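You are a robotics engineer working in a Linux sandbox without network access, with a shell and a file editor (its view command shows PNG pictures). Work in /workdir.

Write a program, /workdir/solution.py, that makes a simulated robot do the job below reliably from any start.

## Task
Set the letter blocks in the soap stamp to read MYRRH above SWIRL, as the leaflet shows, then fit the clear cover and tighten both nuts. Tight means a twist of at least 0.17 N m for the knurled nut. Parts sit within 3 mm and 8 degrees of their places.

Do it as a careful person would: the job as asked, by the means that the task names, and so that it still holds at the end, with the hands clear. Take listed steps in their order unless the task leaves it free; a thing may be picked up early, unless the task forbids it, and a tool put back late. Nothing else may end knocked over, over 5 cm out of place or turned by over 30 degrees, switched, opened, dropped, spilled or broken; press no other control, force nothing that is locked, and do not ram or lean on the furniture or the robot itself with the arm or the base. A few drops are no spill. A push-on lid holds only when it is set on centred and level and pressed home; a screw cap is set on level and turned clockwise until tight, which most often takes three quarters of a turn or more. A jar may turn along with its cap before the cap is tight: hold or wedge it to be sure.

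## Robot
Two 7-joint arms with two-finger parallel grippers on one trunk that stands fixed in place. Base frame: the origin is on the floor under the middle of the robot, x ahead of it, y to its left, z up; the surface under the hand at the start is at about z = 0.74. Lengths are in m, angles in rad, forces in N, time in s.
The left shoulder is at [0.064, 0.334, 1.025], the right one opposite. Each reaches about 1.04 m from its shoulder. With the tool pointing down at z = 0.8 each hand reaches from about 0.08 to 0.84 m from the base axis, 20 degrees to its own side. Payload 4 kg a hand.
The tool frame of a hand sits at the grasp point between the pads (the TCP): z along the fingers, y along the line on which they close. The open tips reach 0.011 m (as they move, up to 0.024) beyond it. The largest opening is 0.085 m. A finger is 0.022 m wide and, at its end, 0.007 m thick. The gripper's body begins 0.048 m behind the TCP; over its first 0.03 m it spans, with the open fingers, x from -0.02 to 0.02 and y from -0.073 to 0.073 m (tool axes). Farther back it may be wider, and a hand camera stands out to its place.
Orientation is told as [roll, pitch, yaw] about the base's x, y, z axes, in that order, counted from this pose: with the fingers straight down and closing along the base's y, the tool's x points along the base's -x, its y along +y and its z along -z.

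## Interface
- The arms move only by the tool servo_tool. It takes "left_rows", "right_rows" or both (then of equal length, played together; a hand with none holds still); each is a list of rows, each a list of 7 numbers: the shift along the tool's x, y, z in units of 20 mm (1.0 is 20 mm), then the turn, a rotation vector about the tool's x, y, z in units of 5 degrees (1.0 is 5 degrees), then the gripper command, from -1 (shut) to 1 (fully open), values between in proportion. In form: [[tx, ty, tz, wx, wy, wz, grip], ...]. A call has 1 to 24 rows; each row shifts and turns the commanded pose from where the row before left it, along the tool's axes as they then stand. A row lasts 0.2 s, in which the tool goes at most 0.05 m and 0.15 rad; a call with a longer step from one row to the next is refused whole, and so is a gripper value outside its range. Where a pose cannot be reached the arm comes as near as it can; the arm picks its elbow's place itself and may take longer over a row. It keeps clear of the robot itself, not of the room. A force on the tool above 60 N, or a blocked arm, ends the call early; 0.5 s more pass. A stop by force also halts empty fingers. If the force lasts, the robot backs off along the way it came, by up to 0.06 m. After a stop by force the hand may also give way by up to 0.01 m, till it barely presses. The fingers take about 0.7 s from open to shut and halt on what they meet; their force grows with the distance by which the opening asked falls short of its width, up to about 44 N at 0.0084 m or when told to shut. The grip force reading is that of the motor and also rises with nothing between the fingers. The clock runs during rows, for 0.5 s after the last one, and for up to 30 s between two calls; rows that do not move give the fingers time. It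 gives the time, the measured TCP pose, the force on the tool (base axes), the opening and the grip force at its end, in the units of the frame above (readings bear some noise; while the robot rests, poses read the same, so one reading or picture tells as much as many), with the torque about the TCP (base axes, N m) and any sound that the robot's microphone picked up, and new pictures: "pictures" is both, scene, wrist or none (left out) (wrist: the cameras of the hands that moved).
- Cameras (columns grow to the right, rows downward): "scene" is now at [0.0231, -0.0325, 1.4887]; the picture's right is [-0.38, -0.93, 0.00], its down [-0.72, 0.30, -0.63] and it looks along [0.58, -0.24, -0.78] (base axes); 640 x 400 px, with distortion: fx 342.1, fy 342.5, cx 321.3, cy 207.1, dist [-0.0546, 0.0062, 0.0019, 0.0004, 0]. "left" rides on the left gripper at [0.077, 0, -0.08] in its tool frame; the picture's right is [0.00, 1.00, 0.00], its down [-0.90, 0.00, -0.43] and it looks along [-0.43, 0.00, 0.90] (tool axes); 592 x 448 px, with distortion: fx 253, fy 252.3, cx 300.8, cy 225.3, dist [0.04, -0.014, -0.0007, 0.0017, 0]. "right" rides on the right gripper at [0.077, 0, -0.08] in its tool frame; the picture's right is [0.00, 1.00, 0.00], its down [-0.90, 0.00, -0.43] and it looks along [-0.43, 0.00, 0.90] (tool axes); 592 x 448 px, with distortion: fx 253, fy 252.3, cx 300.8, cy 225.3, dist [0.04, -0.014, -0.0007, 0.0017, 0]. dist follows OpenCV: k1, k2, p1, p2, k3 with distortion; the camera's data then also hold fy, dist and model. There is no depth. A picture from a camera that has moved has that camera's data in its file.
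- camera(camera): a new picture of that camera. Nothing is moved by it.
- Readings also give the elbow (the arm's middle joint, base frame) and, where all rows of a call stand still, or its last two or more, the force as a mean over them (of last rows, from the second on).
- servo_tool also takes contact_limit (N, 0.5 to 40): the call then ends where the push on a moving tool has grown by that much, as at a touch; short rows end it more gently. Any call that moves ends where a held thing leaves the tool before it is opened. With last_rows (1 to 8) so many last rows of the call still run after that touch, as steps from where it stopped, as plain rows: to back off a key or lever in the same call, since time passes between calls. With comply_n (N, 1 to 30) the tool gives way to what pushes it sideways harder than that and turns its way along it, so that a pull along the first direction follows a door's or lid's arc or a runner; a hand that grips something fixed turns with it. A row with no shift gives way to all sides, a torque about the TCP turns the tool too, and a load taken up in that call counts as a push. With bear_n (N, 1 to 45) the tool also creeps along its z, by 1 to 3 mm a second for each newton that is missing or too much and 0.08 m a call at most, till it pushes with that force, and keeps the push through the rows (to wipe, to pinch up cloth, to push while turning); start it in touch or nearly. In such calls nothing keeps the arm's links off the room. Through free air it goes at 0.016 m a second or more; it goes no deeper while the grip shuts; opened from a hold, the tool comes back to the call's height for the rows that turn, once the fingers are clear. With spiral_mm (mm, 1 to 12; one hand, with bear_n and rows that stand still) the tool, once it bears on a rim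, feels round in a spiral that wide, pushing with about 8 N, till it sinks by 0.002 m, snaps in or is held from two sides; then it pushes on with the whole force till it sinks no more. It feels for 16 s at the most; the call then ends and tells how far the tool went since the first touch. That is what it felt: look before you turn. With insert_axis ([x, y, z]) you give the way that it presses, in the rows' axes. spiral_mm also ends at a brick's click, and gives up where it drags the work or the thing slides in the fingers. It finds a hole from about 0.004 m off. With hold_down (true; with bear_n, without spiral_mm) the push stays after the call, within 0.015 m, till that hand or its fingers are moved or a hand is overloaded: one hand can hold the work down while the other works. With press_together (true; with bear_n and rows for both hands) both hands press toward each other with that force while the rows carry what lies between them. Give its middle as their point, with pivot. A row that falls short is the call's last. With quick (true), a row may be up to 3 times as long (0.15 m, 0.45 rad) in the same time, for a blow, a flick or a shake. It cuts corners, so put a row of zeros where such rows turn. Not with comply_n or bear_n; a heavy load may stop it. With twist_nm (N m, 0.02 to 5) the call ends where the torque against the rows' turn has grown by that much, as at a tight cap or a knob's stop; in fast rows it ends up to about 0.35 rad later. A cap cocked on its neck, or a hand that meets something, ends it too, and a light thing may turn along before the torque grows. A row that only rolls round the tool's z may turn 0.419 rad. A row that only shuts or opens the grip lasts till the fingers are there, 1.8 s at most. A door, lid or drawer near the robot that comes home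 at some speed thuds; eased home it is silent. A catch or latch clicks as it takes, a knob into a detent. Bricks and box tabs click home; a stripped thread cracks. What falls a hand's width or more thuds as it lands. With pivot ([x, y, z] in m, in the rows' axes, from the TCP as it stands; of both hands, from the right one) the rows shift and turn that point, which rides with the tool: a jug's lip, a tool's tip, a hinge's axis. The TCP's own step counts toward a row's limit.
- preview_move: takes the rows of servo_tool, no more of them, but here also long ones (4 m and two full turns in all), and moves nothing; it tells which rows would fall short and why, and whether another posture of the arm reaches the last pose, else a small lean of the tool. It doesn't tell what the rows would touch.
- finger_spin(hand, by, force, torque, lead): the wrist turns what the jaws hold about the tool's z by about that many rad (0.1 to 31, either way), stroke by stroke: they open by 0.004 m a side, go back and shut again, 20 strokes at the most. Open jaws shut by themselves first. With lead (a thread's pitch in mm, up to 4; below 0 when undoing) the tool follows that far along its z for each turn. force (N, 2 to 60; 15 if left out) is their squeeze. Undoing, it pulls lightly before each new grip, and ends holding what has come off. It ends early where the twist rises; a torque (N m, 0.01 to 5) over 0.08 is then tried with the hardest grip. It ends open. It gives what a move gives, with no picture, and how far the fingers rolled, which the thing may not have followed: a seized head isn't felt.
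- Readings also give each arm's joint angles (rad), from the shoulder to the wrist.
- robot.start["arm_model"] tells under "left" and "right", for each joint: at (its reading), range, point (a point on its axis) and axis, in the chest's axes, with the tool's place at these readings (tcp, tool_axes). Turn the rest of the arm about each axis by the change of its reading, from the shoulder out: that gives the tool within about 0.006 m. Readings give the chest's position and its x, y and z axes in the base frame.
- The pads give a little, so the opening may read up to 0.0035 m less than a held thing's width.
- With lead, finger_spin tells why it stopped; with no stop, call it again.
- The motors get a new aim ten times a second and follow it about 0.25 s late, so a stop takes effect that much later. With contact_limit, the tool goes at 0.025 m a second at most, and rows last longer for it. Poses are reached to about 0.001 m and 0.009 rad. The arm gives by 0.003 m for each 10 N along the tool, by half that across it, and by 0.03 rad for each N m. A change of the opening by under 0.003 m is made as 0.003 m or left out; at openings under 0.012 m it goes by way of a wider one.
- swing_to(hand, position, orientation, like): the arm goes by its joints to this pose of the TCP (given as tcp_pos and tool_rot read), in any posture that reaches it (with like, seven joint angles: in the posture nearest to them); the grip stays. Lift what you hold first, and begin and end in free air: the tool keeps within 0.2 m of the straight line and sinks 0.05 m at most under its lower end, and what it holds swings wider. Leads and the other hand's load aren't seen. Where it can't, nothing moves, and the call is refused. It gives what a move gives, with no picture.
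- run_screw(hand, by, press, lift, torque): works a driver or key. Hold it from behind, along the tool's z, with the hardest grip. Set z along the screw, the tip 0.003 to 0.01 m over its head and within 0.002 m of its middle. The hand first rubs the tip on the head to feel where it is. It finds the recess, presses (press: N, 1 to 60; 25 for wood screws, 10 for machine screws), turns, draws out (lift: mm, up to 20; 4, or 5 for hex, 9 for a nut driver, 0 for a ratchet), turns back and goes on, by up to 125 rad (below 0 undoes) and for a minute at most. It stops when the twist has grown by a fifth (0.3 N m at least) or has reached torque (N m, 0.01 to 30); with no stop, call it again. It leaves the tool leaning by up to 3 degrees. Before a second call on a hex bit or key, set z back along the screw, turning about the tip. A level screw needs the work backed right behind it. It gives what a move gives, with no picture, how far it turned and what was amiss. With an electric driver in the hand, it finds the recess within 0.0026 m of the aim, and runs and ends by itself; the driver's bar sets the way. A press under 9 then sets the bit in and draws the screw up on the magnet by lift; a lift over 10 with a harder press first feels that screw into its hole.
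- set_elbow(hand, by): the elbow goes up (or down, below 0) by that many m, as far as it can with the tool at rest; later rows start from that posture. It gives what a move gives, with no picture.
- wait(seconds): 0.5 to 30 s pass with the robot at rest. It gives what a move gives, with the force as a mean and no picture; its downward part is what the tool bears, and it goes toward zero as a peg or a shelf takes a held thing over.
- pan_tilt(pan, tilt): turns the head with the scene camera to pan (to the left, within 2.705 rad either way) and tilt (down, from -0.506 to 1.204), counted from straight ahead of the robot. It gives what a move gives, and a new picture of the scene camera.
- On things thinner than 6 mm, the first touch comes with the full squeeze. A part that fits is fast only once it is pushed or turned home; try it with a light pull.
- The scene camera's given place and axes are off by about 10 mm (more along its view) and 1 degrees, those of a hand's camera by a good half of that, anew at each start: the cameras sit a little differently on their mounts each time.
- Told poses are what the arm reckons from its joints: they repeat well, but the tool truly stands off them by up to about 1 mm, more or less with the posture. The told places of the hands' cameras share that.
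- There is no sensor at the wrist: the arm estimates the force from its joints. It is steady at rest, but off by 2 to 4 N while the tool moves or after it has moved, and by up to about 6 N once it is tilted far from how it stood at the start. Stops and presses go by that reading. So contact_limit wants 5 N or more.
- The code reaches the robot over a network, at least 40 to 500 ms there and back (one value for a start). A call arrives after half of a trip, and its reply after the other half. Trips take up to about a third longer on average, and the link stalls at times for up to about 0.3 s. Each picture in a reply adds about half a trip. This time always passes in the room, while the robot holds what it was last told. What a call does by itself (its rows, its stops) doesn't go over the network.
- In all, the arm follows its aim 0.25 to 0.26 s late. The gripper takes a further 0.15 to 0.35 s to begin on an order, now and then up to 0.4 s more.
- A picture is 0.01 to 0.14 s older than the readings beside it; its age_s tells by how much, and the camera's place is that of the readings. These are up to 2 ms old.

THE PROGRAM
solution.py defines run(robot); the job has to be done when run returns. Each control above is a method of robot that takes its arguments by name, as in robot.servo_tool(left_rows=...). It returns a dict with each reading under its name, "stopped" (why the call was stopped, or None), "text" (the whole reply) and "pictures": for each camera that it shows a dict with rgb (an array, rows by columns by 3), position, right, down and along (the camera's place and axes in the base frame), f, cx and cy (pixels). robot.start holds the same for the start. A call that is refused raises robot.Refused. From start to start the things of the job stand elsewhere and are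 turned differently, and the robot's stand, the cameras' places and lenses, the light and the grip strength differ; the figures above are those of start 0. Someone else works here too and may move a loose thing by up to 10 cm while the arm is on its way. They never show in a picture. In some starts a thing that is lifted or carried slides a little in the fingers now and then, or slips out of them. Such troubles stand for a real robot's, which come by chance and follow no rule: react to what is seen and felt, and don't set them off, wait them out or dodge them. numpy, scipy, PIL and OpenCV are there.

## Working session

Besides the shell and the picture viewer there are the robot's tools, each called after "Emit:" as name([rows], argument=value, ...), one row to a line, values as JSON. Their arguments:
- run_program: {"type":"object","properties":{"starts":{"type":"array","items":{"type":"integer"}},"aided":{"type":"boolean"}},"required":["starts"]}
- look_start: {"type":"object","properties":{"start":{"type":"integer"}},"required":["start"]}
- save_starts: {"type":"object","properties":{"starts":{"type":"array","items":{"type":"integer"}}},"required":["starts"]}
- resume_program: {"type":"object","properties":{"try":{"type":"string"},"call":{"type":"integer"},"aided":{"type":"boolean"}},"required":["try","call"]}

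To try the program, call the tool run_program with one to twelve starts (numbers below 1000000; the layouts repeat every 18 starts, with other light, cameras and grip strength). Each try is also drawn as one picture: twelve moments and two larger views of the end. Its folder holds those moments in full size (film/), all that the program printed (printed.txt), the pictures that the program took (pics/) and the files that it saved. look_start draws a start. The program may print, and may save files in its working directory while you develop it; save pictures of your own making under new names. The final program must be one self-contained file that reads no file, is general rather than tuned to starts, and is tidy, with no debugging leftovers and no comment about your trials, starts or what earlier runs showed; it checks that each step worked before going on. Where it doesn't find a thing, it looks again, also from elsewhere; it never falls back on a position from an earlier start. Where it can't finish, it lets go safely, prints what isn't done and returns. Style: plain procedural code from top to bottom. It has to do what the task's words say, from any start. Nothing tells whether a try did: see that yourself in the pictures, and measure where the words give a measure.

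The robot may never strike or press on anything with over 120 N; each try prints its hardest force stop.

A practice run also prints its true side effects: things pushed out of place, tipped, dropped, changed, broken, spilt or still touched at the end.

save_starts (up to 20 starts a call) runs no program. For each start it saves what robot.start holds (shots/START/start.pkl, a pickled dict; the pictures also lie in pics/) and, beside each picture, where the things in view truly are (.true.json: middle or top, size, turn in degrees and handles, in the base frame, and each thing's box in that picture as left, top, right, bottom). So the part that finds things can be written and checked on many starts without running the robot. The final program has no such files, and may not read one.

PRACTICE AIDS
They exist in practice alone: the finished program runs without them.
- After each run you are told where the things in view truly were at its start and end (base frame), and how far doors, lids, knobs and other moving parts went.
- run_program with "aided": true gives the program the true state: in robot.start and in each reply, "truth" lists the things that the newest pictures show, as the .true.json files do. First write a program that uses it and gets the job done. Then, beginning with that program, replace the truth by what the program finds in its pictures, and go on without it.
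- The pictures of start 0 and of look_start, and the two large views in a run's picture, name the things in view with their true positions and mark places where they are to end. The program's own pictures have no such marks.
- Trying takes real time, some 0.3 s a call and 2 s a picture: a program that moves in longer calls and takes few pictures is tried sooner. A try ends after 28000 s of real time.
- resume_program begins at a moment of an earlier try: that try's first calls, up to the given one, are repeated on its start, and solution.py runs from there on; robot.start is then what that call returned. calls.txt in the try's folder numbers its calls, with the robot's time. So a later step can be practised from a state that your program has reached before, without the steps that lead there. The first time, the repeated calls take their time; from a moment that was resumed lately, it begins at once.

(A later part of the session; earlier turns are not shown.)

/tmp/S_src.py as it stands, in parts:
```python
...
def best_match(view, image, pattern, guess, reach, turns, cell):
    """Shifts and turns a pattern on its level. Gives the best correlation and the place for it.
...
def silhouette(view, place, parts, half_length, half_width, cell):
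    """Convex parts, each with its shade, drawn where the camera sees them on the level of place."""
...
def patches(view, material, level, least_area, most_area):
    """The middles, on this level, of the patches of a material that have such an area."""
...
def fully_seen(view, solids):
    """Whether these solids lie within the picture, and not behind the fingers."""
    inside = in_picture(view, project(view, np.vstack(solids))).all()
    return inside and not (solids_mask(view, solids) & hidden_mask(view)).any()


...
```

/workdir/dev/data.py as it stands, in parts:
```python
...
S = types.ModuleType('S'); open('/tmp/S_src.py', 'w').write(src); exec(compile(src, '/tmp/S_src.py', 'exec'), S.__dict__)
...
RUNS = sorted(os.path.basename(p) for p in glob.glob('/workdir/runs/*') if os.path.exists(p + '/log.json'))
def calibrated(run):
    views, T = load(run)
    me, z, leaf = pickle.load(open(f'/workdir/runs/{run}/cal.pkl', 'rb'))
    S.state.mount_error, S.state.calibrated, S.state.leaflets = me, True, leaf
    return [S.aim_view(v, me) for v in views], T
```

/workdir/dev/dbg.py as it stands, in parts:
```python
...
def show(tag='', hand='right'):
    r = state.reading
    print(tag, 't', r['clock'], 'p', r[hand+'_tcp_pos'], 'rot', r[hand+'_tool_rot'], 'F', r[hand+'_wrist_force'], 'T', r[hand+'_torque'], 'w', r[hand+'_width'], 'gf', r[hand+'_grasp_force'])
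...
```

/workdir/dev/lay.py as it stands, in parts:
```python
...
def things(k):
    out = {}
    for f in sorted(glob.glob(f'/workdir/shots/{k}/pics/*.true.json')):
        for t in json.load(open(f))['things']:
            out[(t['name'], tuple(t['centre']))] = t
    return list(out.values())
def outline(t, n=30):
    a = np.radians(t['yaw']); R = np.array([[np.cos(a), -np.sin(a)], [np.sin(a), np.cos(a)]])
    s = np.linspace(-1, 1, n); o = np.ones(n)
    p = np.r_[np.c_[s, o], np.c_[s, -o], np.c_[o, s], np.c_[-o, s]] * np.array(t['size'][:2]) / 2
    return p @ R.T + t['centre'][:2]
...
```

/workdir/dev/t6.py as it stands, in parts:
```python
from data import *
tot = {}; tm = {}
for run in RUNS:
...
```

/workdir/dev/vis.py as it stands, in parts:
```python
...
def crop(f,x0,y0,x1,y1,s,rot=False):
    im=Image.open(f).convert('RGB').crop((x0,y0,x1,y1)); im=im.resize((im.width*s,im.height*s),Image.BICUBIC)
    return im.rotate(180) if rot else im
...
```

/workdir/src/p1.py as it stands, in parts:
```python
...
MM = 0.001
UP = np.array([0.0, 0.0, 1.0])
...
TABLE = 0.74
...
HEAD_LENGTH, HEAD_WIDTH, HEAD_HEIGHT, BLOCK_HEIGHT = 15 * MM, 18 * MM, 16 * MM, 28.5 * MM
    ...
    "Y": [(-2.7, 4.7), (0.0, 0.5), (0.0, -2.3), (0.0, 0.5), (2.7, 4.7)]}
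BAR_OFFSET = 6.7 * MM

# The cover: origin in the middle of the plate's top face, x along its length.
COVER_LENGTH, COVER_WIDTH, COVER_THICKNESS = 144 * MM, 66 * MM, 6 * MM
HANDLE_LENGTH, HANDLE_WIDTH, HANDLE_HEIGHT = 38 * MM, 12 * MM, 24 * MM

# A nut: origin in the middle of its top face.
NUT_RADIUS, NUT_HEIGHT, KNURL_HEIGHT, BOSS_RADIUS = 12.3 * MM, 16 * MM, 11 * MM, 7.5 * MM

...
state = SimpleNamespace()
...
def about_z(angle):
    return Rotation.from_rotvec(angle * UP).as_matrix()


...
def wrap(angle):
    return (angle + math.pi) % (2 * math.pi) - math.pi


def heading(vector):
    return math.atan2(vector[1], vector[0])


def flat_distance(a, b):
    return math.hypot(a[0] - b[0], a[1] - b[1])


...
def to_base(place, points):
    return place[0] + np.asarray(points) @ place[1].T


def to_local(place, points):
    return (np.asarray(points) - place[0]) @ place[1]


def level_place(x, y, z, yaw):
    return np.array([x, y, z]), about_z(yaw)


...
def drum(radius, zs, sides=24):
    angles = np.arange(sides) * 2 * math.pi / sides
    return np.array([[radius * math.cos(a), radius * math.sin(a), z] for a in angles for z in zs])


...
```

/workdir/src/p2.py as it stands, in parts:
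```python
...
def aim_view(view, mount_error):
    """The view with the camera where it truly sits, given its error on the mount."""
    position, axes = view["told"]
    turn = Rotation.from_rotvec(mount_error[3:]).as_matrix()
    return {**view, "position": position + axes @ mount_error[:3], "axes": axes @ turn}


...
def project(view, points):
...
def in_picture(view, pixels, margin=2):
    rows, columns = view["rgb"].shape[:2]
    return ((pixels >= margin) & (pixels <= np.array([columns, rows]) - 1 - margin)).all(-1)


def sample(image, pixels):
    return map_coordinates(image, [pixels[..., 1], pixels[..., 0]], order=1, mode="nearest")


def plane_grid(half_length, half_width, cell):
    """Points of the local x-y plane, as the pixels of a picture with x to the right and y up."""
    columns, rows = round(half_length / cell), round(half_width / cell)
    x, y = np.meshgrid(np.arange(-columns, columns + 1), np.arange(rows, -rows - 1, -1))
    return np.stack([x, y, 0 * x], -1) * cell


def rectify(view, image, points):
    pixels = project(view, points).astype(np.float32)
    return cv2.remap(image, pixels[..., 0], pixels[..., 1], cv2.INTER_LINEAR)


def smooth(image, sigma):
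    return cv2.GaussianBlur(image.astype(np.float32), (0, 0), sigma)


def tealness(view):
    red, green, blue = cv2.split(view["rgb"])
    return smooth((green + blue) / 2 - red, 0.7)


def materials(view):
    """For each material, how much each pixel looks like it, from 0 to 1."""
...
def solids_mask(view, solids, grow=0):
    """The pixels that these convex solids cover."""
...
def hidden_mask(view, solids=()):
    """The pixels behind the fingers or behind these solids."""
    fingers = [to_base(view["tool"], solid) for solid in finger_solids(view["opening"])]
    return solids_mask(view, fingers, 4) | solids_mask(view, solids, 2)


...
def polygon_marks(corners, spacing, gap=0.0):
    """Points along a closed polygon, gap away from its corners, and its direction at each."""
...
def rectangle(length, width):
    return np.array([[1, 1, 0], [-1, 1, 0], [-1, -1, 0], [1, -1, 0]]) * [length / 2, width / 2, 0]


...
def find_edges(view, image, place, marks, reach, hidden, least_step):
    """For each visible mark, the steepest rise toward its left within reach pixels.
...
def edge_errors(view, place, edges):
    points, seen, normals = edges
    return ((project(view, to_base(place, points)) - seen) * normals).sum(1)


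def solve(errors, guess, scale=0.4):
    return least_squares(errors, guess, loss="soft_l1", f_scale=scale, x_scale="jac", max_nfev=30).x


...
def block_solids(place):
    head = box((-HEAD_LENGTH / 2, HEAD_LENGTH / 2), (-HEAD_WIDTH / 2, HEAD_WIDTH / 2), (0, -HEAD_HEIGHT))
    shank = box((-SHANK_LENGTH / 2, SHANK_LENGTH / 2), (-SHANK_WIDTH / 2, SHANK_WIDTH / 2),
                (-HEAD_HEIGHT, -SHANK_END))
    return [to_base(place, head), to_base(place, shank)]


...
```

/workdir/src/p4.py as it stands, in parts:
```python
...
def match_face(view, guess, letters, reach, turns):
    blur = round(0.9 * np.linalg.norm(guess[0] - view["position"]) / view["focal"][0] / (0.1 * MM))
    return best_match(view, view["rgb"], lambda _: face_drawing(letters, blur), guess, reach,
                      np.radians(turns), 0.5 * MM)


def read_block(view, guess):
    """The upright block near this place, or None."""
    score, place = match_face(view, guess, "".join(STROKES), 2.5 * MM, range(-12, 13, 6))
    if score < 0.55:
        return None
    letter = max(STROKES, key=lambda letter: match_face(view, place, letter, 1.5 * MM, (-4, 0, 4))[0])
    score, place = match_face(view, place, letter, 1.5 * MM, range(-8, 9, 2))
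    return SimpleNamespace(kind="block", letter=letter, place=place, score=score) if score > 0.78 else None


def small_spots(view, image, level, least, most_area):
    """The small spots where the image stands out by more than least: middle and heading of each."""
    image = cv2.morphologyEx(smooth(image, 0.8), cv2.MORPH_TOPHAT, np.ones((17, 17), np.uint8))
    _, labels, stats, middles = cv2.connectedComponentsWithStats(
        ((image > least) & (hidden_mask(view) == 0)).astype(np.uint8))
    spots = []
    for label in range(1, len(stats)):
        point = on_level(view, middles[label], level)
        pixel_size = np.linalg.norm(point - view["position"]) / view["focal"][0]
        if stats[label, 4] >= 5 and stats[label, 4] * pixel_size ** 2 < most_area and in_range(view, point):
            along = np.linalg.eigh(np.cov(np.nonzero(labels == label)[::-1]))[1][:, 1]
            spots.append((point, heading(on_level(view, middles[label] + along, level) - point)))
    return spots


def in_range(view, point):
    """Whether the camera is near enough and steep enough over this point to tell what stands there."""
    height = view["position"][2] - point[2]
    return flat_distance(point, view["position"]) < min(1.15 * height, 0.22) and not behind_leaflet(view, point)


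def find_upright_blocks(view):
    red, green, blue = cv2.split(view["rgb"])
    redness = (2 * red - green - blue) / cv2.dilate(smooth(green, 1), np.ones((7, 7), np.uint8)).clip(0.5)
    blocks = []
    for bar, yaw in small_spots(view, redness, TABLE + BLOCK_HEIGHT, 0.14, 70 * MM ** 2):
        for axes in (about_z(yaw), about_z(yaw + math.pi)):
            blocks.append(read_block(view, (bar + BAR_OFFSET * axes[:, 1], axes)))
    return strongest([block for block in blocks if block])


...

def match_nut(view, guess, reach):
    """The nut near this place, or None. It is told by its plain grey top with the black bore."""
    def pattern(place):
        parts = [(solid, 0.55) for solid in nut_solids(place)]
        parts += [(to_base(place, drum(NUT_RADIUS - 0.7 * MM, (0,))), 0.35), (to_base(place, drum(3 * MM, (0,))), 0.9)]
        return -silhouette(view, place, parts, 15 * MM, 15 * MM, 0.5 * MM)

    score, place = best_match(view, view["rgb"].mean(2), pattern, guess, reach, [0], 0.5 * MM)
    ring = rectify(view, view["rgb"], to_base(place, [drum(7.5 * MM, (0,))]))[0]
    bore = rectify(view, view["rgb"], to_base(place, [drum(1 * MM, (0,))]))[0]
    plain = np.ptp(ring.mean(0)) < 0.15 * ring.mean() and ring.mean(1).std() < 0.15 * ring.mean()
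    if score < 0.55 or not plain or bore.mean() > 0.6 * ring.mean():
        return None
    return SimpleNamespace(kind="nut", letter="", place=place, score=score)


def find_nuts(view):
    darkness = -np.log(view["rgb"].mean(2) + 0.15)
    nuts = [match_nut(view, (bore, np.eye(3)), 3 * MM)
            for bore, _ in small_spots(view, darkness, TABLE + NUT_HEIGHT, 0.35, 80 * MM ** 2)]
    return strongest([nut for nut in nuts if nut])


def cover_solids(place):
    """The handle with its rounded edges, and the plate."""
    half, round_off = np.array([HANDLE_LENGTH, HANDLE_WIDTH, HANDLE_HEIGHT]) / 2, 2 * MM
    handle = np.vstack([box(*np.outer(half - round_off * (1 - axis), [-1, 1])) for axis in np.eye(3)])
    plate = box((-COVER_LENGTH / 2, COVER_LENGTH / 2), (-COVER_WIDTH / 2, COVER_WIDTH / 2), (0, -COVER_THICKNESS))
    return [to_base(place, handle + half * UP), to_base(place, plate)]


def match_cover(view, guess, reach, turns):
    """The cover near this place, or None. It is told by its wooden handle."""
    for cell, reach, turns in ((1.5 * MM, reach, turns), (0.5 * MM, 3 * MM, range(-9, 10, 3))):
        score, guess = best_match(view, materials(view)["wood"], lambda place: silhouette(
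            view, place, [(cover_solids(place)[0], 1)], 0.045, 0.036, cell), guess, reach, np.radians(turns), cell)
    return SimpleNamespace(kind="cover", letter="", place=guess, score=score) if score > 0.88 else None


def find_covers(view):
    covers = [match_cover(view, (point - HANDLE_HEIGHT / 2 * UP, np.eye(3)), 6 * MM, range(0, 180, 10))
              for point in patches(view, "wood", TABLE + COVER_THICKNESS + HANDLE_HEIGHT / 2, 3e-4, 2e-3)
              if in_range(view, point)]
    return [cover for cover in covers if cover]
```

```bash
cd /workdir/dev && cat > t7.py <<'EOF'
from data import *
rows = []
for run, i in (('019_start5', 7), ('019_start4', 17), ('019_start10', 4)):
    views, T = calibrated(run); v = views[i]
    red, green, blue = cv2.split(v["rgb"])
    r = (2 * red - green - blue) / cv2.dilate(S.smooth(green, 1), np.ones((7, 7), np.uint8)).clip(0.5)
    th = cv2.morphologyEx(S.smooth(r, 0.8), cv2.MORPH_TOPHAT, np.ones((17, 17), np.uint8))
    rows.append(np.hstack([(v['rgb'] * 150).clip(0, 255), np.dstack([th * 500, (th > 0.14) * 100, (th > .28) * 255]).clip(0, 255)])[:330].astype(np.uint8))
Image.fromarray(np.vstack(rows)).save('m.png')
EOF
python3 t7.py
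```

```text
(no output)
```

View /workdir/dev/m.png

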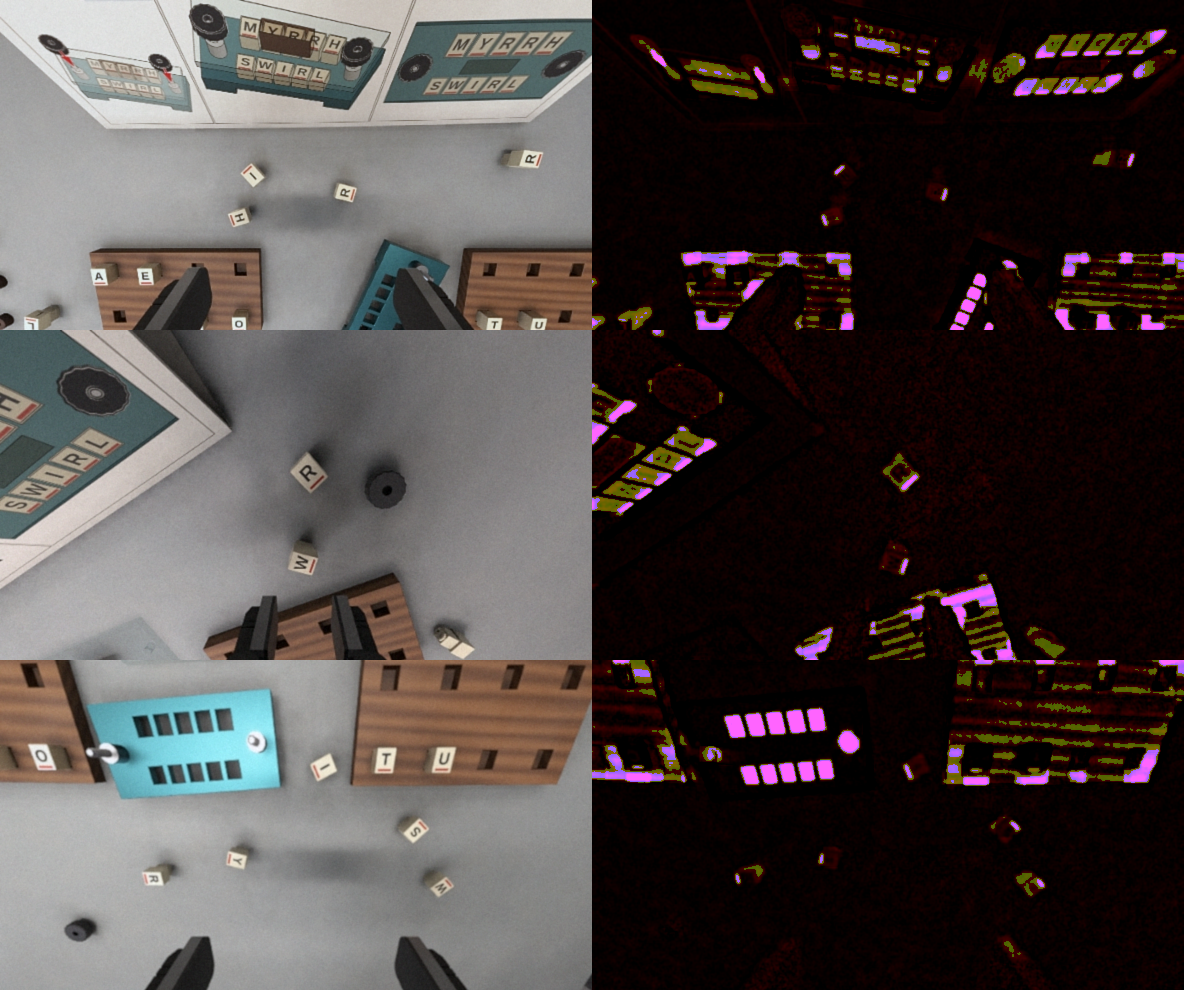

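```bash
cd /workdir && python3 - <<'EOF'
p = open('src/p4.py').read()
p = p.replace('''    _, labels, stats, middles = cv2.connectedComponentsWithStats(
        ((image > least) & (hidden_mask(view) == 0)).astype(np.uint8))
''', '''    mask = image > np.maximum(least, 0.55 * cv2.dilate(image, np.ones((5, 5), np.uint8)))
    _, labels, stats, middles = cv2.connectedComponentsWithStats((mask & (hidden_mask(view) == 0)).astype(np.uint8))
''')
p = p.replace('''    red, green, blue = cv2.split(view["rgb"])
    redness = (2 * red - green - blue) / cv2.dilate(smooth(green, 1), np.ones((7, 7), np.uint8)).clip(0.5)
''', '''    red, green, _ = cv2.split(view["rgb"])
    redness = (red - green).clip(0) / cv2.dilate(smooth(green, 1), np.ones((7, 7), np.uint8)).clip(0.5)
''').replace('TABLE + BLOCK_HEIGHT, 0.14, 70', 'TABLE + BLOCK_HEIGHT, 0.09, 70')
open('src/p4.py', 'w').write(p)
EOF
cd dev && cat > t8.py <<'EOF'
from data import *
import collections
out = []; other = []
for run in RUNS:
    views, T = calibrated(run)
    for i, v in enumerate(views):
        red, green, _ = cv2.split(v["rgb"])
        redness = (red - green).clip(0) / cv2.dilate(S.smooth(green, 1), np.ones((7, 7), np.uint8)).clip(0.5)
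        spots = S.small_spots(v, redness, 0.7685, 0.09, 70e-6); other.append(len(spots))
        for t in T:
            c = np.r_[t['centre'][:2], t['foot_top_z'][1]]
            if t['name'].endswith('block') and t['foot_top_z'][0] < 0.742 and not t['tilt'] and S.in_range(v, c) and S.fully_seen(v, [c + S.drum(0.015, (0, -0.01))]):
                pl = S.level_place(*c[:2], 0.7685, np.radians(t['yaw']))
                s1, pl = S.match_face(v, pl, t['name'][7].upper(), 0.004, range(-4, 5, 2))
                bar = S.to_base(pl, [0, -0.0067, 0])
                p, yaw = min(spots, key=lambda s: S.flat_distance(s[0], bar)) if spots else (np.zeros(3), 0)
                s0 = S.match_face(v, pl, ''.join(S.STROKES), 0.001, [0])[0]
                sw = S.match_face(v, (pl[0], S.about_z(np.pi) @ pl[1]), ''.join(S.STROKES), 0.001, [0])[0]
                sc = sorted((S.match_face(v, pl, l, 0.0015, (-4, 0, 4))[0], l) for l in S.STROKES)
                out.append((S.flat_distance(p, bar) * 1e3, abs(np.degrees(S.wrap(2 * (yaw - S.heading(pl[1][:, 0]))) / 2)), s0, s1, sc[-1][0] - sc[-2][0], sc[-1][1] == t['name'][7].upper()))
                if out[-1][0] > 2.5 or out[-1][1] > 14 or not out[-1][5]: print(run, i, t['name'], np.round(out[-1], 2))
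np.set_printoptions(suppress=True)
print(len(out), np.percentile(np.array(out, float), [0, 2, 50, 98, 100], axis=0).round(2), np.mean(other), max(other))
EOF
python3 t8.py | tail -40
```

```text
019_start10 1 letter r block [8.841e+01 1.353e+01 8.400e-01 9.200e-01 7.000e-02 1.000e+00]
019_start10 14 letter i block [45.74 19.42  0.58  0.94  0.11  1.  ]
019_start2 0 letter l block [68.55  4.54  0.66  0.88  0.17  1.  ]
019_start4 3 letter h block [1.1138e+02 5.2270e+01 7.5000e-01 9.1000e-01 5.0000e-02 1.0000e+00]
019_start5 7 letter r block [1.7436e+02 7.6400e+00 8.0000e-01 8.8000e-01 6.0000e-02 1.0000e+00]
231 [[  0.01   0.01   0.58   0.87   0.03   1.  ]
 [  0.02   0.03   0.59   0.89   0.05   1.  ]
 [  0.17   0.99   0.77   0.94   0.11   1.  ]
 [ 18.7    5.22   0.87   0.96   0.25   1.  ]
 [174.36  52.27   0.89   0.97   0.28   1.  ]] 6.884615384615385 18
```

```bash
cd /workdir/dev && sed -i 's/    if score < 0.55:\n        return None\n    letter/X/' ../src/p4.py && cat > t7.py <<'EOF'
from data import *
rows = []
for run, i, l in (('019_start10', 1, 'r'), ('019_start10', 14, 'i'), ('019_start2', 0, 'l'), ('019_start4', 3, 'h'), ('019_start5', 7, 'r')):
    views, T = calibrated(run); v = views[i]
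    red, green, blue = cv2.split(v["rgb"])
    r = (red - green).clip(0) / cv2.dilate(S.smooth(green, 1), np.ones((7, 7), np.uint8)).clip(0.5)
    th = cv2.morphologyEx(S.smooth(r, 0.8), cv2.MORPH_TOPHAT, np.ones((17, 17), np.uint8))
    spots = S.small_spots(v, r, 0.7685, 0.09, 70e-6)
    for t in T:
        c = np.r_[t['centre'][:2], 0.7685]
        if t['name'] == f'letter {l} block' and S.in_range(v, c) and S.in_picture(v, S.project(v, c), 20) and min(S.flat_distance(s[0], c) for s in spots) > 0.012:
            x, y = S.project(v, c).astype(int)
            a = (v['rgb'] * 150).clip(0, 255)[y - 20:y + 20, x - 20:x + 20]; b = np.dstack([th * 900, (th > 0.09) * 100, S.hidden_mask(v) * 255]).clip(0, 255)[y - 20:y + 20, x - 20:x + 20]
            print(run, i, th[y - 20:y + 20, x - 20:x + 20].max(), S.flat_distance(c, v['position']), v['position'][2] - c[2])
            rows.append(cv2.resize(np.vstack([a, b]).astype(np.uint8), None, fx=5, fy=5, interpolation=cv2.INTER_NEAREST))
Image.fromarray(np.hstack(rows)).save('m.png')
EOF
python3 t7.py
```

```text
019_start10 1 0.2282132 0.15206171297995025 0.23295956272800722
019_start10 14 0.2672592 0.1479296636336932 0.15605210634189093
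019_start2 0 0.24414013 0.20349510323399936 0.22339689325372158
019_start4 3 0.25096232 0.1764177362769931 0.23340667601581466
019_start5 7 0.23592135 0.21549688722237298 0.24862529150662427
```

View /workdir/dev/m.png

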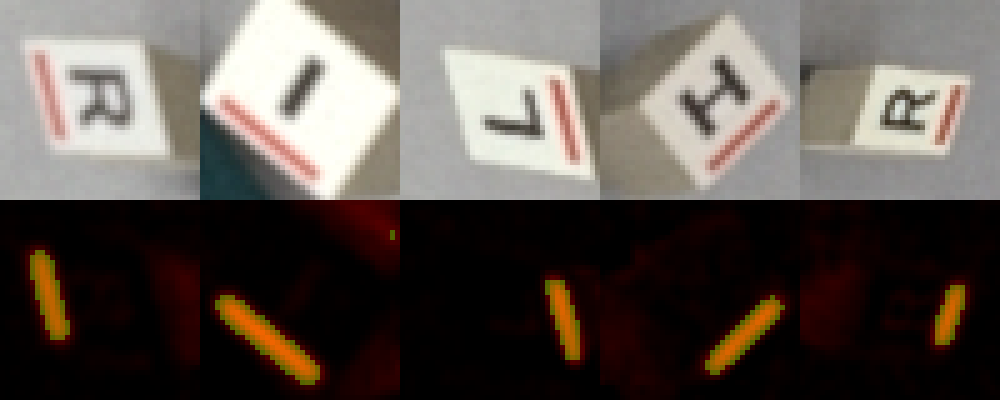

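```bash
cd /workdir && python3 - <<'EOF'
p = open('src/p4.py').read()
p = p.replace('''pixel_size = np.linalg.norm(point - view["position"]) / view["focal"][0]''', '''pixel_size = (point - view["position"]) @ view["axes"][:, 2] / view["focal"][0]''')
p = p.replace('''    if score < 0.55:
        return None
    letter''', '''    if score < 0.45:
        return None
    letter''').replace('if score > 0.78 else', 'if score > 0.82 else')
old = p[p.index('def match_nut('):p.index('def find_nuts(')]
p = p.replace(old, '''def match_nut(view, guess, reach):
    """The nut near this place, or None. It is told by its plain grey top with the black bore."""
    bore = smooth(np.linalg.norm(plane_grid(7 * MM, 7 * MM, 0.25 * MM), axis=2) > BORE_RADIUS, 3)
    score, place = best_match(view, view["rgb"].mean(2), lambda _: bore, guess, reach, [0], 0.25 * MM)
    ring, middle = (rectify(view, view["rgb"], to_base(place, [drum(radius, (0,))]))[0] for radius in (9 * MM, MM))
    plain = np.ptp(ring.mean(0)) < 0.15 * ring.mean() and ring.mean(1).std() < 0.15 * ring.mean()
    if score < 0.8 or not plain or middle.mean() > 0.6 * ring.mean():
        return None
    return SimpleNamespace(kind="nut", letter="", place=place, score=score)


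''')
old = p[p.index('def match_cover('):p.index('def find_covers(')]
p = p.replace(old, '''def fit_plate(view, guess):
    """Refines the cover's place on the faint outline of its plate; None if that does not show."""
    tint, hidden = smooth(tealness(view), 0.8), hidden_mask(view, cover_solids(guess)[:1])
    points, directions = polygon_marks(rectangle(COVER_LENGTH, COVER_WIDTH), 3 * MM, 3 * MM)
    facing = ((to_local(guess, view["position"]) - points) * np.cross(directions, UP)).sum(1) > 0
    marks = points - COVER_THICKNESS * facing[:, None] * UP, directions
    cover = guess
    for reach in (10, 6, 3, 2):
        edges, visible = find_edges(view, tint, cover, marks, reach, hidden, 0.008)
        if len(edges[0]) < 30:
            return None
        x, y, yaw = solve(lambda v: np.r_[edge_errors(view, level_place(v[0], v[1], guess[0][2], v[2]), edges),
                                          (v[:2] - guess[0][:2]) / MM],
                          np.r_[cover[0][:2], heading(cover[1][:, 0])])
        cover = level_place(x, y, guess[0][2], yaw)
    return cover if (np.abs(edge_errors(view, cover, edges)) < 1).sum() > 0.4 * visible else None


def match_cover(view, guess, reach, turns):
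    """The cover near this place, or None. It is told by its wooden handle."""
    for cell, reach, turns in ((1.5 * MM, reach, turns), (0.5 * MM, 3 * MM, range(-9, 10, 3))):
        score, guess = best_match(view, materials(view)["wood"], lambda place: silhouette(
            view, place, [(cover_solids(place)[0], 1)], 0.045, 0.036, cell), guess, reach, np.radians(turns), cell)
    place = fit_plate(view, guess) if score > 0.8 else None
    return SimpleNamespace(kind="cover", letter="", place=place, score=score) if place else None


''')
open('src/p4.py', 'w').write(p)
p = open('src/p1.py').read()
p = p.replace('NUT_RADIUS, NUT_HEIGHT, KNURL_HEIGHT, BOSS_RADIUS = 12.3 * MM, 16 * MM, 11 * MM, 7.5 * MM', 'NUT_RADIUS, BOSS_RADIUS, BORE_RADIUS = 12.3 * MM, 7.5 * MM, 3 * MM\nNUT_HEIGHT, KNURL_HEIGHT = 16 * MM, 11 * MM')
open('src/p1.py', 'w').write(p)
EOF
cd dev && sed -i 's/^tot = {}; tm = {}/tot = {}; tm = {}; np.set_printoptions(suppress=True)/' t6.py && python3 t6.py | grep -v -E "MISS letter [tuonea] " | tail -70
```

```text
019_start4 9 cal MISS stamp cover 0.164 0.031
019_start4 18 FALSE nut  0.8 [ 0.467 -0.549  0.756] letter y block 0.015
019_start5 7 survey MISS letter r block 0.329 0.215
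('block', False) 214 [0.82 0.91 0.95 0.97 0.98]
('block', True) 160 [0.85 0.89 0.94 0.96 0.98]
('block pos', False) 150 [0.   0.01 0.36 1.2  2.18]
('block pos', True) 106 [0.   0.05 0.46 1.42 2.15]
('block yaw', False) 214 [0.   0.04 0.36 1.24 1.93]
('block yaw', True) 160 [0.01 0.02 0.32 1.05 1.6 ]
('cover', False) 19 [0.81 0.87 0.91 0.93 0.93]
('cover', True) 13 [0.84 0.85 0.89 0.92 0.92]
('cover pos', False) 19 [0.04 0.05 0.38 1.3  2.26]
('cover pos', True) 13 [0.04 0.08 0.82 1.67 1.91]
('cover yaw', False) 19 [0.03 0.16 0.41 0.88 1.1 ]
('cover yaw', True) 13 [0.09 0.12 0.39 0.85 0.89]
('nut', False) 29 [0.94 0.96 0.99 1.   1.  ]
('nut', True) 17 [0.94 0.95 0.99 0.99 1.  ]
('nut pos', False) 29 [0.   0.03 0.41 1.51 1.62]
('nut pos', True) 17 [0.   0.04 0.4  0.88 1.23]
{'find_upright_blocks': 30.46538543701172, 'find_nuts': 15.340900659561157, 'find_covers': 6.742268800735474}
```

```bash
cd /workdir && sed -i 's/if score < 0.8 or not plain/if score < 0.87 or not plain/' src/p4.py && cd dev && cat > t9.py <<'EOF'
from data import *
np.set_printoptions(suppress=True, linewidth=150)
for run in RUNS:
    views, T = calibrated(run); obs = []
    for i, v in enumerate(views):
        for f in S.find_upright_blocks(v) + S.find_nuts(v):
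            j = min(range(len(T)), key=lambda j: S.flat_distance(T[j]['centre'], f.place[0]))
            if T[j]['foot_top_z'][0] < 0.742: obs.append((v, j, S.project(v, f.place[0]), f.place[0], f.kind))
    ids = sorted({o[1] for o in obs}); me = S.state.mount_error
    x0 = np.concatenate([np.mean([o[3][:2] for o in obs if o[1] == j], 0) for j in ids])
    def err(x, m, dz): return np.concatenate([S.project(S.aim_view(v, m), np.r_[x[2 * ids.index(j):2 * ids.index(j) + 2], p[2] + dz]) - px for v, j, px, p, k in obs])
    a = S.least_squares(lambda x: err(x, me, 0), x0, x_scale='jac')
    b = S.least_squares(lambda x: err(x[1:], me, x[0]), np.r_[0, x0], x_scale='jac')
    c = S.least_squares(lambda x: err(x[6:], x[:6], 0), np.r_[me, x0], x_scale='jac')
    tr = np.array([T[j]['centre'][:2] for j in ids])
    print(run, len(obs), 'rms', [round(float(np.sqrt(np.mean(r.fun ** 2))), 2) for r in (a, b, c)], 'dz', round(b.x[0] * 1e3, 2), 'dme', ((c.x[:6] - me) * 1e3).round(1), 'bias', ((a.x.reshape(-1, 2) - tr).mean(0) * 1e3).round(1), ((a.x.reshape(-1, 2) - tr).std(0) * 1e3).round(1))
EOF
python3 t9.py
```

```text
019_start10 71 rms [0.93, 0.86, 0.3] dz -0.66 dme [-1.7  0.4 -0.4 -0.6  9.3 -3.8] bias [0.3 1. ] [0.6 0.7]
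019_start13 52 rms [0.59, 0.49, 0.22] dz -0.67 dme [-0.1  0.3 -0.6 -0.3 -0.8  5.2] bias [0.7 1.4] [0.4 0.5]
019_start2 80 rms [0.37, 0.25, 0.2] dz -0.46 dme [-0.1  0.6 -0.1  1.1  0.   0.4] bias [-0.4 -1.4] [0.4 0.4]
019_start4 55 rms [0.3, 0.23, 0.19] dz 0.42 dme [-0.4  0.2  0.5  1.1  1.4 -0.3] bias [-0.1 -1.5] [0.4 0.3]
019_start5 52 rms [0.48, 0.41, 0.23] dz -0.49 dme [ 0.4  0.7 -0.3  0.8 -2.5 -3.7] bias [-0.8 -1.6] [0.4 0.4]
```

```bash
cd /workdir && cat >> src/p4.py <<'EOF'
def fallen_solids(place, rest):
    """A block whose head has its middle at this level place, resting on its face, side or top."""
    axes = place[1] @ RESTS[rest]
    return block_solids((place[0] + HEAD_HEIGHT / 2 * axes[:, 2], axes))


def fallen_size(rest):
    """The extent of a fallen block's head along the axes of its level place."""
    return np.abs(RESTS[rest]) @ [HEAD_LENGTH, HEAD_WIDTH, HEAD_HEIGHT]


def match_fallen(view, point, floor):
    """The block that lies on this floor near the point, or stands on its head there; or None."""
    cream, matches = materials(view)["cream"], []
    for rest in RESTS:
        guess = np.r_[point[:2], floor + fallen_size(rest)[2] / 2], np.eye(3)
        for cell, reach, turns in ((1.5 * MM, 9 * MM, range(0, 360, 15)), (0.5 * MM, 2 * MM, range(-12, 13, 3))):
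            score, guess = best_match(view, cream, lambda place: silhouette(
                view, place, [(solid, 1) for solid in fallen_solids(place, rest)], 0.03, 0.024, cell),
                guess, reach, np.radians(turns), cell)
        matches.append(SimpleNamespace(kind="fallen", letter="", place=guess, score=score, rest=rest))
    best = max(matches, key=lambda match: match.score)
    return best if best.score > 0.7 else None


def find_fallen_blocks(view, others):
    points = [point for point in patches(view, "cream", TABLE + 10 * MM, 1.5e-4, 1.3e-3) if in_range(view, point)]
    covered = solids_mask(view, [solid for other in others for solid in solids_of(other)], 2)
    points = [point for point in points if not sample(covered, project(view, [point]))[0]]
    return [block for block in (match_fallen(view, point, TABLE) for point in points) if block]


def solids_of(thing):
    if thing.kind == "fallen":
        return fallen_solids(thing.place, thing.rest)
    return {"block": block_solids, "nut": nut_solids, "cover": cover_solids}[thing.kind](thing.place)


EOF
python3 - <<'EOF'
p = open('/workdir/src/p1.py').read()
p = p.replace('''BAR_OFFSET = 6.7 * MM
''', '''BAR_OFFSET = 6.7 * MM

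# A fallen block's axes for each part of its head that it can rest on; if it lies, its top faces x.
RESTS = {"face": np.array([[0.0, 0, 1], [1, 0, 0], [0, 1, 0]]),
         "side": np.array([[0.0, 0, 1], [0, -1, 0], [1, 0, 0]]),
         "top": np.diag([1.0, -1, -1])}
''')
open('/workdir/src/p1.py', 'w').write(p)
EOF
cd dev && cat > t10.py <<'EOF'
from data import *
np.set_printoptions(suppress=True, linewidth=150)
tiles = []
for run in RUNS:
    views, T = calibrated(run)
    for i, v in enumerate(views):
        o = S.find_upright_blocks(v) + S.find_nuts(v) + S.find_covers(v)
        for f in S.find_fallen_blocks(v, o):
            t = min(T, key=lambda t: S.flat_distance(t['centre'], f.place[0]))
            print(run, i, f.rest, round(f.score, 2), f.place[0].round(4), round(np.degrees(S.heading(f.place[1][:, 0]))), t['name'], t['tilt'], round(S.flat_distance(t['centre'], f.place[0]), 3), S.fully_seen(v, S.solids_of(f)))
            g = S.plane_grid(0.04, 0.04, 0.0005) + f.place[0]
            tiles.append(np.vstack([(S.rectify(v, v['rgb'], g) * 150).clip(0, 255), np.dstack([S.rectify(v, S.materials(v)['cream'], g) * 255] * 2 + [S.rectify(v, S.solids_mask(v, S.solids_of(f)) * 255, g)])]).astype(np.uint8))
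tiles = tiles[:27]
while len(tiles) % 9: tiles.append(tiles[0] * 0)
Image.fromarray(np.vstack([np.hstack(tiles[i:i + 9]) for i in range(0, len(tiles), 9)])).save('m.png')
EOF
python3 t10.py | tail -50
```

```text
019_start10 17 side 0.91 [ 0.597  -0.4364  0.7475] -115 letter s block 0 0.012 True
019_start10 24 top 0.78 [0.6634 0.0804 0.748 ] 150 letter m block 0 0.003 False
019_start10 25 top 0.83 [ 0.7715 -0.0828  0.748 ] -166 letter l block 0 0.002 False
019_start13 1 top 0.86 [ 0.5636 -0.3883  0.748 ] 2 letter t block 0 0.004 False
019_start13 1 top 0.81 [ 0.5637 -0.4373  0.748 ] 103 letter u block 0 0.006 False
019_start13 2 top 0.83 [ 0.5628 -0.1156  0.748 ] 177 letter o block 0 0.003 False
019_start13 3 top 0.71 [ 0.7095 -0.0292  0.748 ] 147 letter l block 0 0.004 False
019_start13 3 top 0.82 [ 0.5535 -0.1168  0.748 ] 5 letter o block 0 0.007 True
019_start13 10 side 0.92 [ 0.5482 -0.2944  0.7475] -53 letter i block 0 0.013 False
019_start13 19 top 0.76 [ 0.4938 -0.3491  0.748 ] 127 letter r block 0 0.004 False
019_start13 19 top 0.86 [ 0.5566 -0.4472  0.748 ] 179 letter u block 0 0.016 False
019_start13 20 face 0.94 [ 0.5269 -0.2888  0.749 ] -168 letter i block 0 0.01 False
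019_start13 22 top 0.71 [ 0.5633 -0.072   0.748 ] -128 letter n block 0 0.005 False
019_start13 22 side 0.78 [ 0.5695 -0.1215  0.7475] 97 letter o block 0 0.012 False
019_start13 25 top 0.83 [ 0.7441 -0.0098  0.748 ] 151 letter m block 0 0.003 False
019_start2 3 top 0.86 [ 0.7091 -0.1773  0.748 ] -178 letter h block 0 0.005 False
019_start2 3 top 0.78 [ 0.552  -0.2311  0.748 ] -178 letter n block 0 0.015 True
019_start2 5 top 0.76 [ 0.5492 -0.5313  0.748 ] 83 letter t block 0 0.012 True
019_start2 9 face 0.82 [ 0.435  -0.2451  0.749 ] 115 letter r block 0 0.01 True
019_start2 9 side 0.8 [ 0.5072 -0.2652  0.7475] 82 letter m block 0 0.007 False
019_start2 15 side 0.92 [ 0.5369 -0.444   0.7475] 95 letter y block 0 0.012 True
019_start2 18 top 0.86 [ 0.4949 -0.46    0.748 ] 84 letter s block 0 0.005 False
019_start2 21 side 0.85 [ 0.553  -0.5525  0.7475] 78 letter t block 0 0.018 False
019_start2 25 side 0.76 [ 0.5952 -0.1741  0.7475] -180 letter e block 0 0.021 False
019_start4 0 face 0.96 [ 0.5268 -0.7236  0.749 ] -146 letter s block 90 0.007 True
019_start4 3 top 0.73 [ 0.5514 -0.2315  0.748 ] -180 letter n block 0 0.016 True
019_start4 5 top 0.76 [ 0.7248 -0.6734  0.748 ] -161 letter r block 0 0.005 False
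019_start4 5 face 0.96 [ 0.5265 -0.7244  0.749 ] -145 letter s block 90 0.008 True
019_start4 6 top 0.71 [ 0.9053 -0.6639  0.748 ] 72 letter r block 0 0.181 False
019_start4 9 face 0.8 [ 0.5434 -0.5442  0.749 ] 87 letter t block 0 0.014 True
019_start4 9 face 0.81 [ 0.5402 -0.5946  0.749 ] 89 letter u block 0 0.018 False
019_start4 11 top 0.87 [ 0.4273 -0.3183  0.748 ] 47 letter l block 0 0.005 False
019_start4 11 top 0.84 [ 0.5541 -0.5374  0.748 ] -105 letter t block 0 0.006 False
019_start4 13 face 0.96 [ 0.5271 -0.7232  0.749 ] -146 letter s block 90 0.006 True
019_start4 14 face 0.96 [ 0.5268 -0.7234  0.749 ] -148 letter s block 90 0.007 True
019_start4 15 top 0.89 [ 0.671  -0.6348  0.748 ] -143 letter w block 0 0.003 False
019_start4 19 top 0.79 [ 0.5516 -0.5418  0.748 ] -94 letter t block 0 0.01 False
019_start4 25 side 0.86 [ 0.6093 -0.1382  0.7475] 58 letter a block 0 0.014 False
019_start4 25 side 0.85 [ 0.6054 -0.1942  0.7475] -103 letter holder 0 0.017 False
019_start5 3 top 0.8 [ 0.6056 -0.2318  0.748 ] 6 letter n block 0 0.015 True
019_start5 3 top 0.76 [ 0.6056 -0.2804  0.748 ] 88 letter o block 0 0.017 True
019_start5 4 top 0.84 [ 0.6059 -0.261   0.748 ] 88 letter o block 0 0.005 True
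019_start5 5 top 0.85 [ 0.6055 -0.5326  0.748 ] 88 letter t block 0 0.006 True
019_start5 5 top 0.9 [ 0.606  -0.5832  0.748 ] 1 letter u block 0 0.004 True
019_start5 10 side 0.86 [ 0.4338 -0.3637  0.7475] -169 letter r block 0 0.011 False
019_start5 10 top 0.87 [ 0.608  -0.5539  0.748 ] -175 letter t block 0 0.018 True
019_start5 14 face 0.93 [ 0.4672 -0.663   0.749 ] 142 letter y block 0 0.013 True
019_start5 15 top 0.8 [ 0.5634 -0.7511  0.748 ] -69 letter s block 0 0.003 False
019_start5 18 top 0.94 [ 0.7793 -0.5521  0.748 ] -13 letter r block 0 0.008 False
019_start5 20 top 0.86 [ 0.7224 -0.272   0.748 ] -89 letter h block 0 0.005 False
```

View /workdir/dev/m.png

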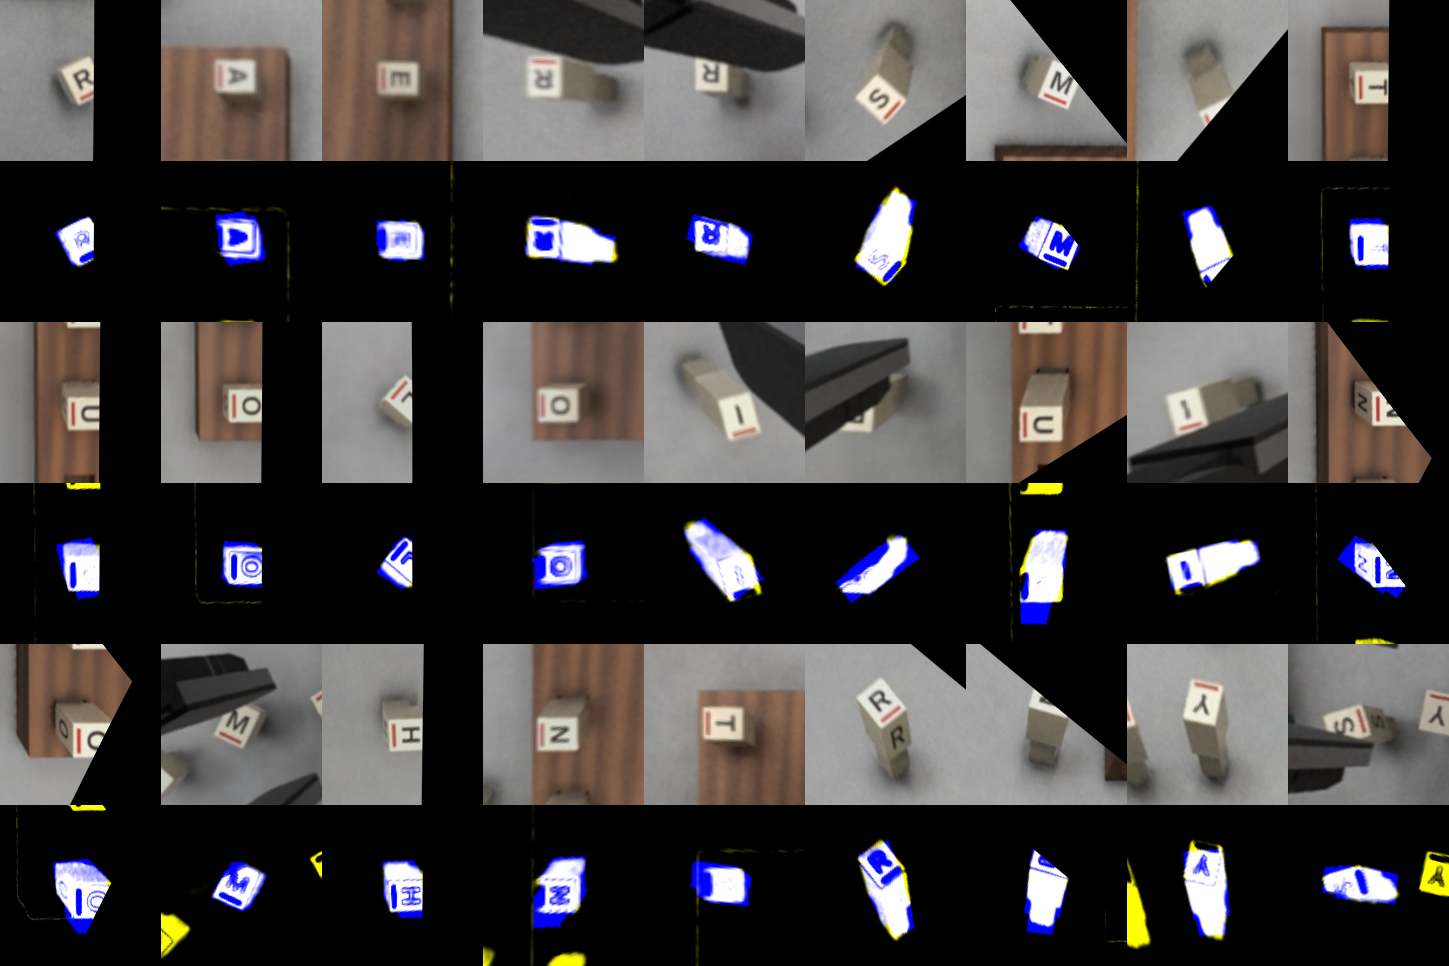

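```bash
cd /workdir/dev && cat > t11.py <<'EOF'
from lay import *
from PIL import Image, ImageDraw
W = Image.new('RGB', (6 * 250, 3 * 330), 'white'); D = ImageDraw.Draw(W)
for k in range(18):
    T = things(k); ox, oy = (k % 6) * 250, (k // 6) * 330
    P = lambda p: (ox + (p[0] - 0.25) * 360, oy + (0.12 - p[1]) * 360)
    for t in T:
        a = np.radians(t['yaw']); R = np.array([[np.cos(a), -np.sin(a)], [np.sin(a), np.cos(a)]])
        c = np.array([[1, 1], [-1, 1], [-1, -1], [1, -1]]) * np.array(t['size'][:2]) / 2 @ R.T + t['centre'][:2]
        col = {'stamp body': 'teal', 'letter holder': 'brown', 'stamp cover': 'lightblue', 'knurled nut': 'black', 'spacer ring': 'red'}.get(t['name'], 'orange')
        D.polygon([P(p) for p in c], fill=col if t['name'] != 'letter holder' else None, outline=col)
    D.text((ox + 3, oy + 3), str(k), fill='black'); D.rectangle([ox, oy, ox + 249, oy + 329], outline='grey')
    D.ellipse([P((0.395, -0.145)), P((0.405, -0.155))], outline='green')
    b = [t for t in T if t['name'] == 'stamp body'][0]; a = np.radians(b['yaw']); R = np.array([[np.cos(a), -np.sin(a)], [np.sin(a), np.cos(a)]])
    racks = [t for t in T if t['name'] == 'letter holder']
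    if racks:
        pts = (np.vstack([outline(r, 100) for r in racks]) - b['centre'][:2]) @ R
        g = [round(1e3 * np.linalg.norm((np.abs(np.c_[pts[:, 0] - s, np.abs(pts[:, 1]) - 0.046]) - [0.011, 0.004]).clip(0), axis=1).min()) for s in (-0.04, -0.02, 0, 0.02, 0.04)]
        print(k, len(racks), g, racks[0]['size'])
W.save('m.png')
EOF
python3 t11.py
```

```text
8 1 [127, 107, 87, 67, 47] [0.18, 0.096, 0.016]
```

View /workdir/dev/m.png

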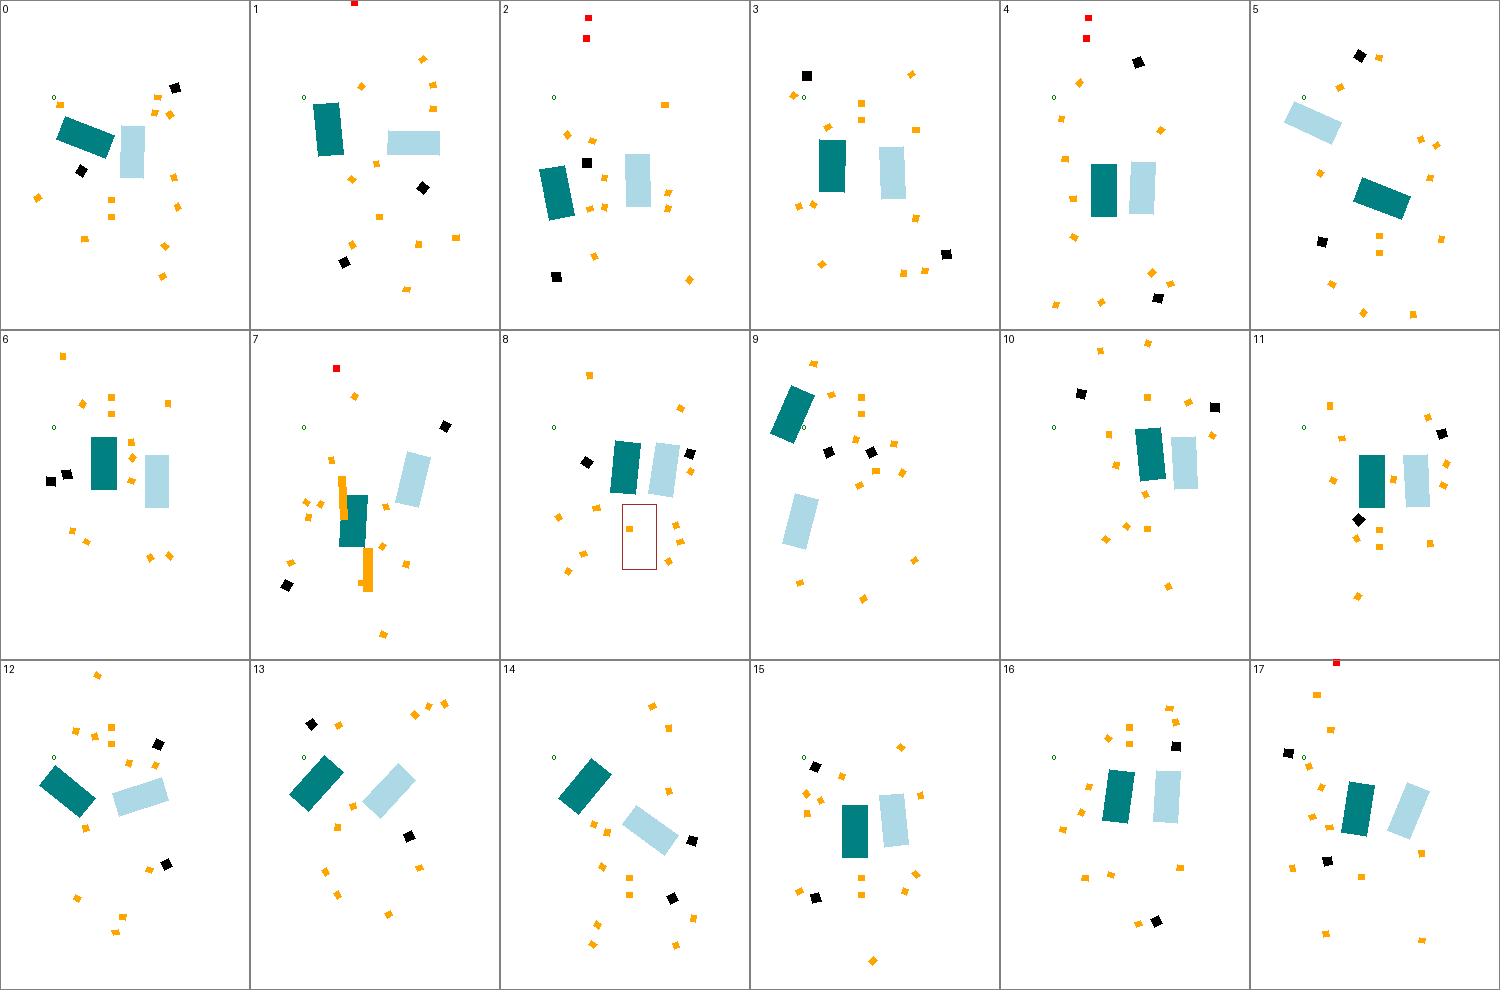

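```bash
cd /workdir/dev && python3 -c "
from lay import *
for k in range(18):
  for t in things(k):
    if not (t['name'].endswith('block') or t['name'] in ('knurled nut','stamp cover','stamp body','spacer ring')) or t['tilt']: print(k, t)
" | cut -c1-250; python3 -c "
from PIL import Image
im=Image.open('/workdir/shots/7/pics/000_scene.png').crop((220,100,520,330)).resize((1200,920),Image.LANCZOS); im.save('/workdir/dev/m.png')"; ls /workdir/shots/7/pics
```

```text
4 {'name': 'letter s block', 'centre': [0.532, -0.719, 0.749], 'size': [0.015, 0.018, 0.029], 'yaw': -57.0, 'tilt': 90, 'foot_top_z': [0.74, 0.758], 'box': [449, 206, 460, 215]}
8 {'name': 'letter holder', 'centre': [0.638, -0.455, 0.748], 'size': [0.18, 0.096, 0.016], 'yaw': -90.0, 'tilt': 0, 'foot_top_z': [0.74, 0.756], 'box': [256, 138, 312, 177]}
13 {'name': 'dowelled rail', 'centre': [0.578, 0.37, 0.799], 'size': [0.12, 0.026, 0.102], 'yaw': -90.0, 'tilt': 0, 'foot_top_z': [0.748, 0.85], 'box': [112, 177, 171, 208]}
13 {'name': 'dish slat', 'centre': [0.508, 0.57, 0.744], 'size': [0.12, 0.019, 0.008], 'yaw': -87.0, 'tilt': 0, 'foot_top_z': [0.74, 0.748], 'box': [37, 228, 89, 244]}
000_left.json
000_left.png
000_left.true.json
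000_right.json
000_right.png
000_right.true.json
000_scene.json
000_scene.png
000_scene.true.json
```

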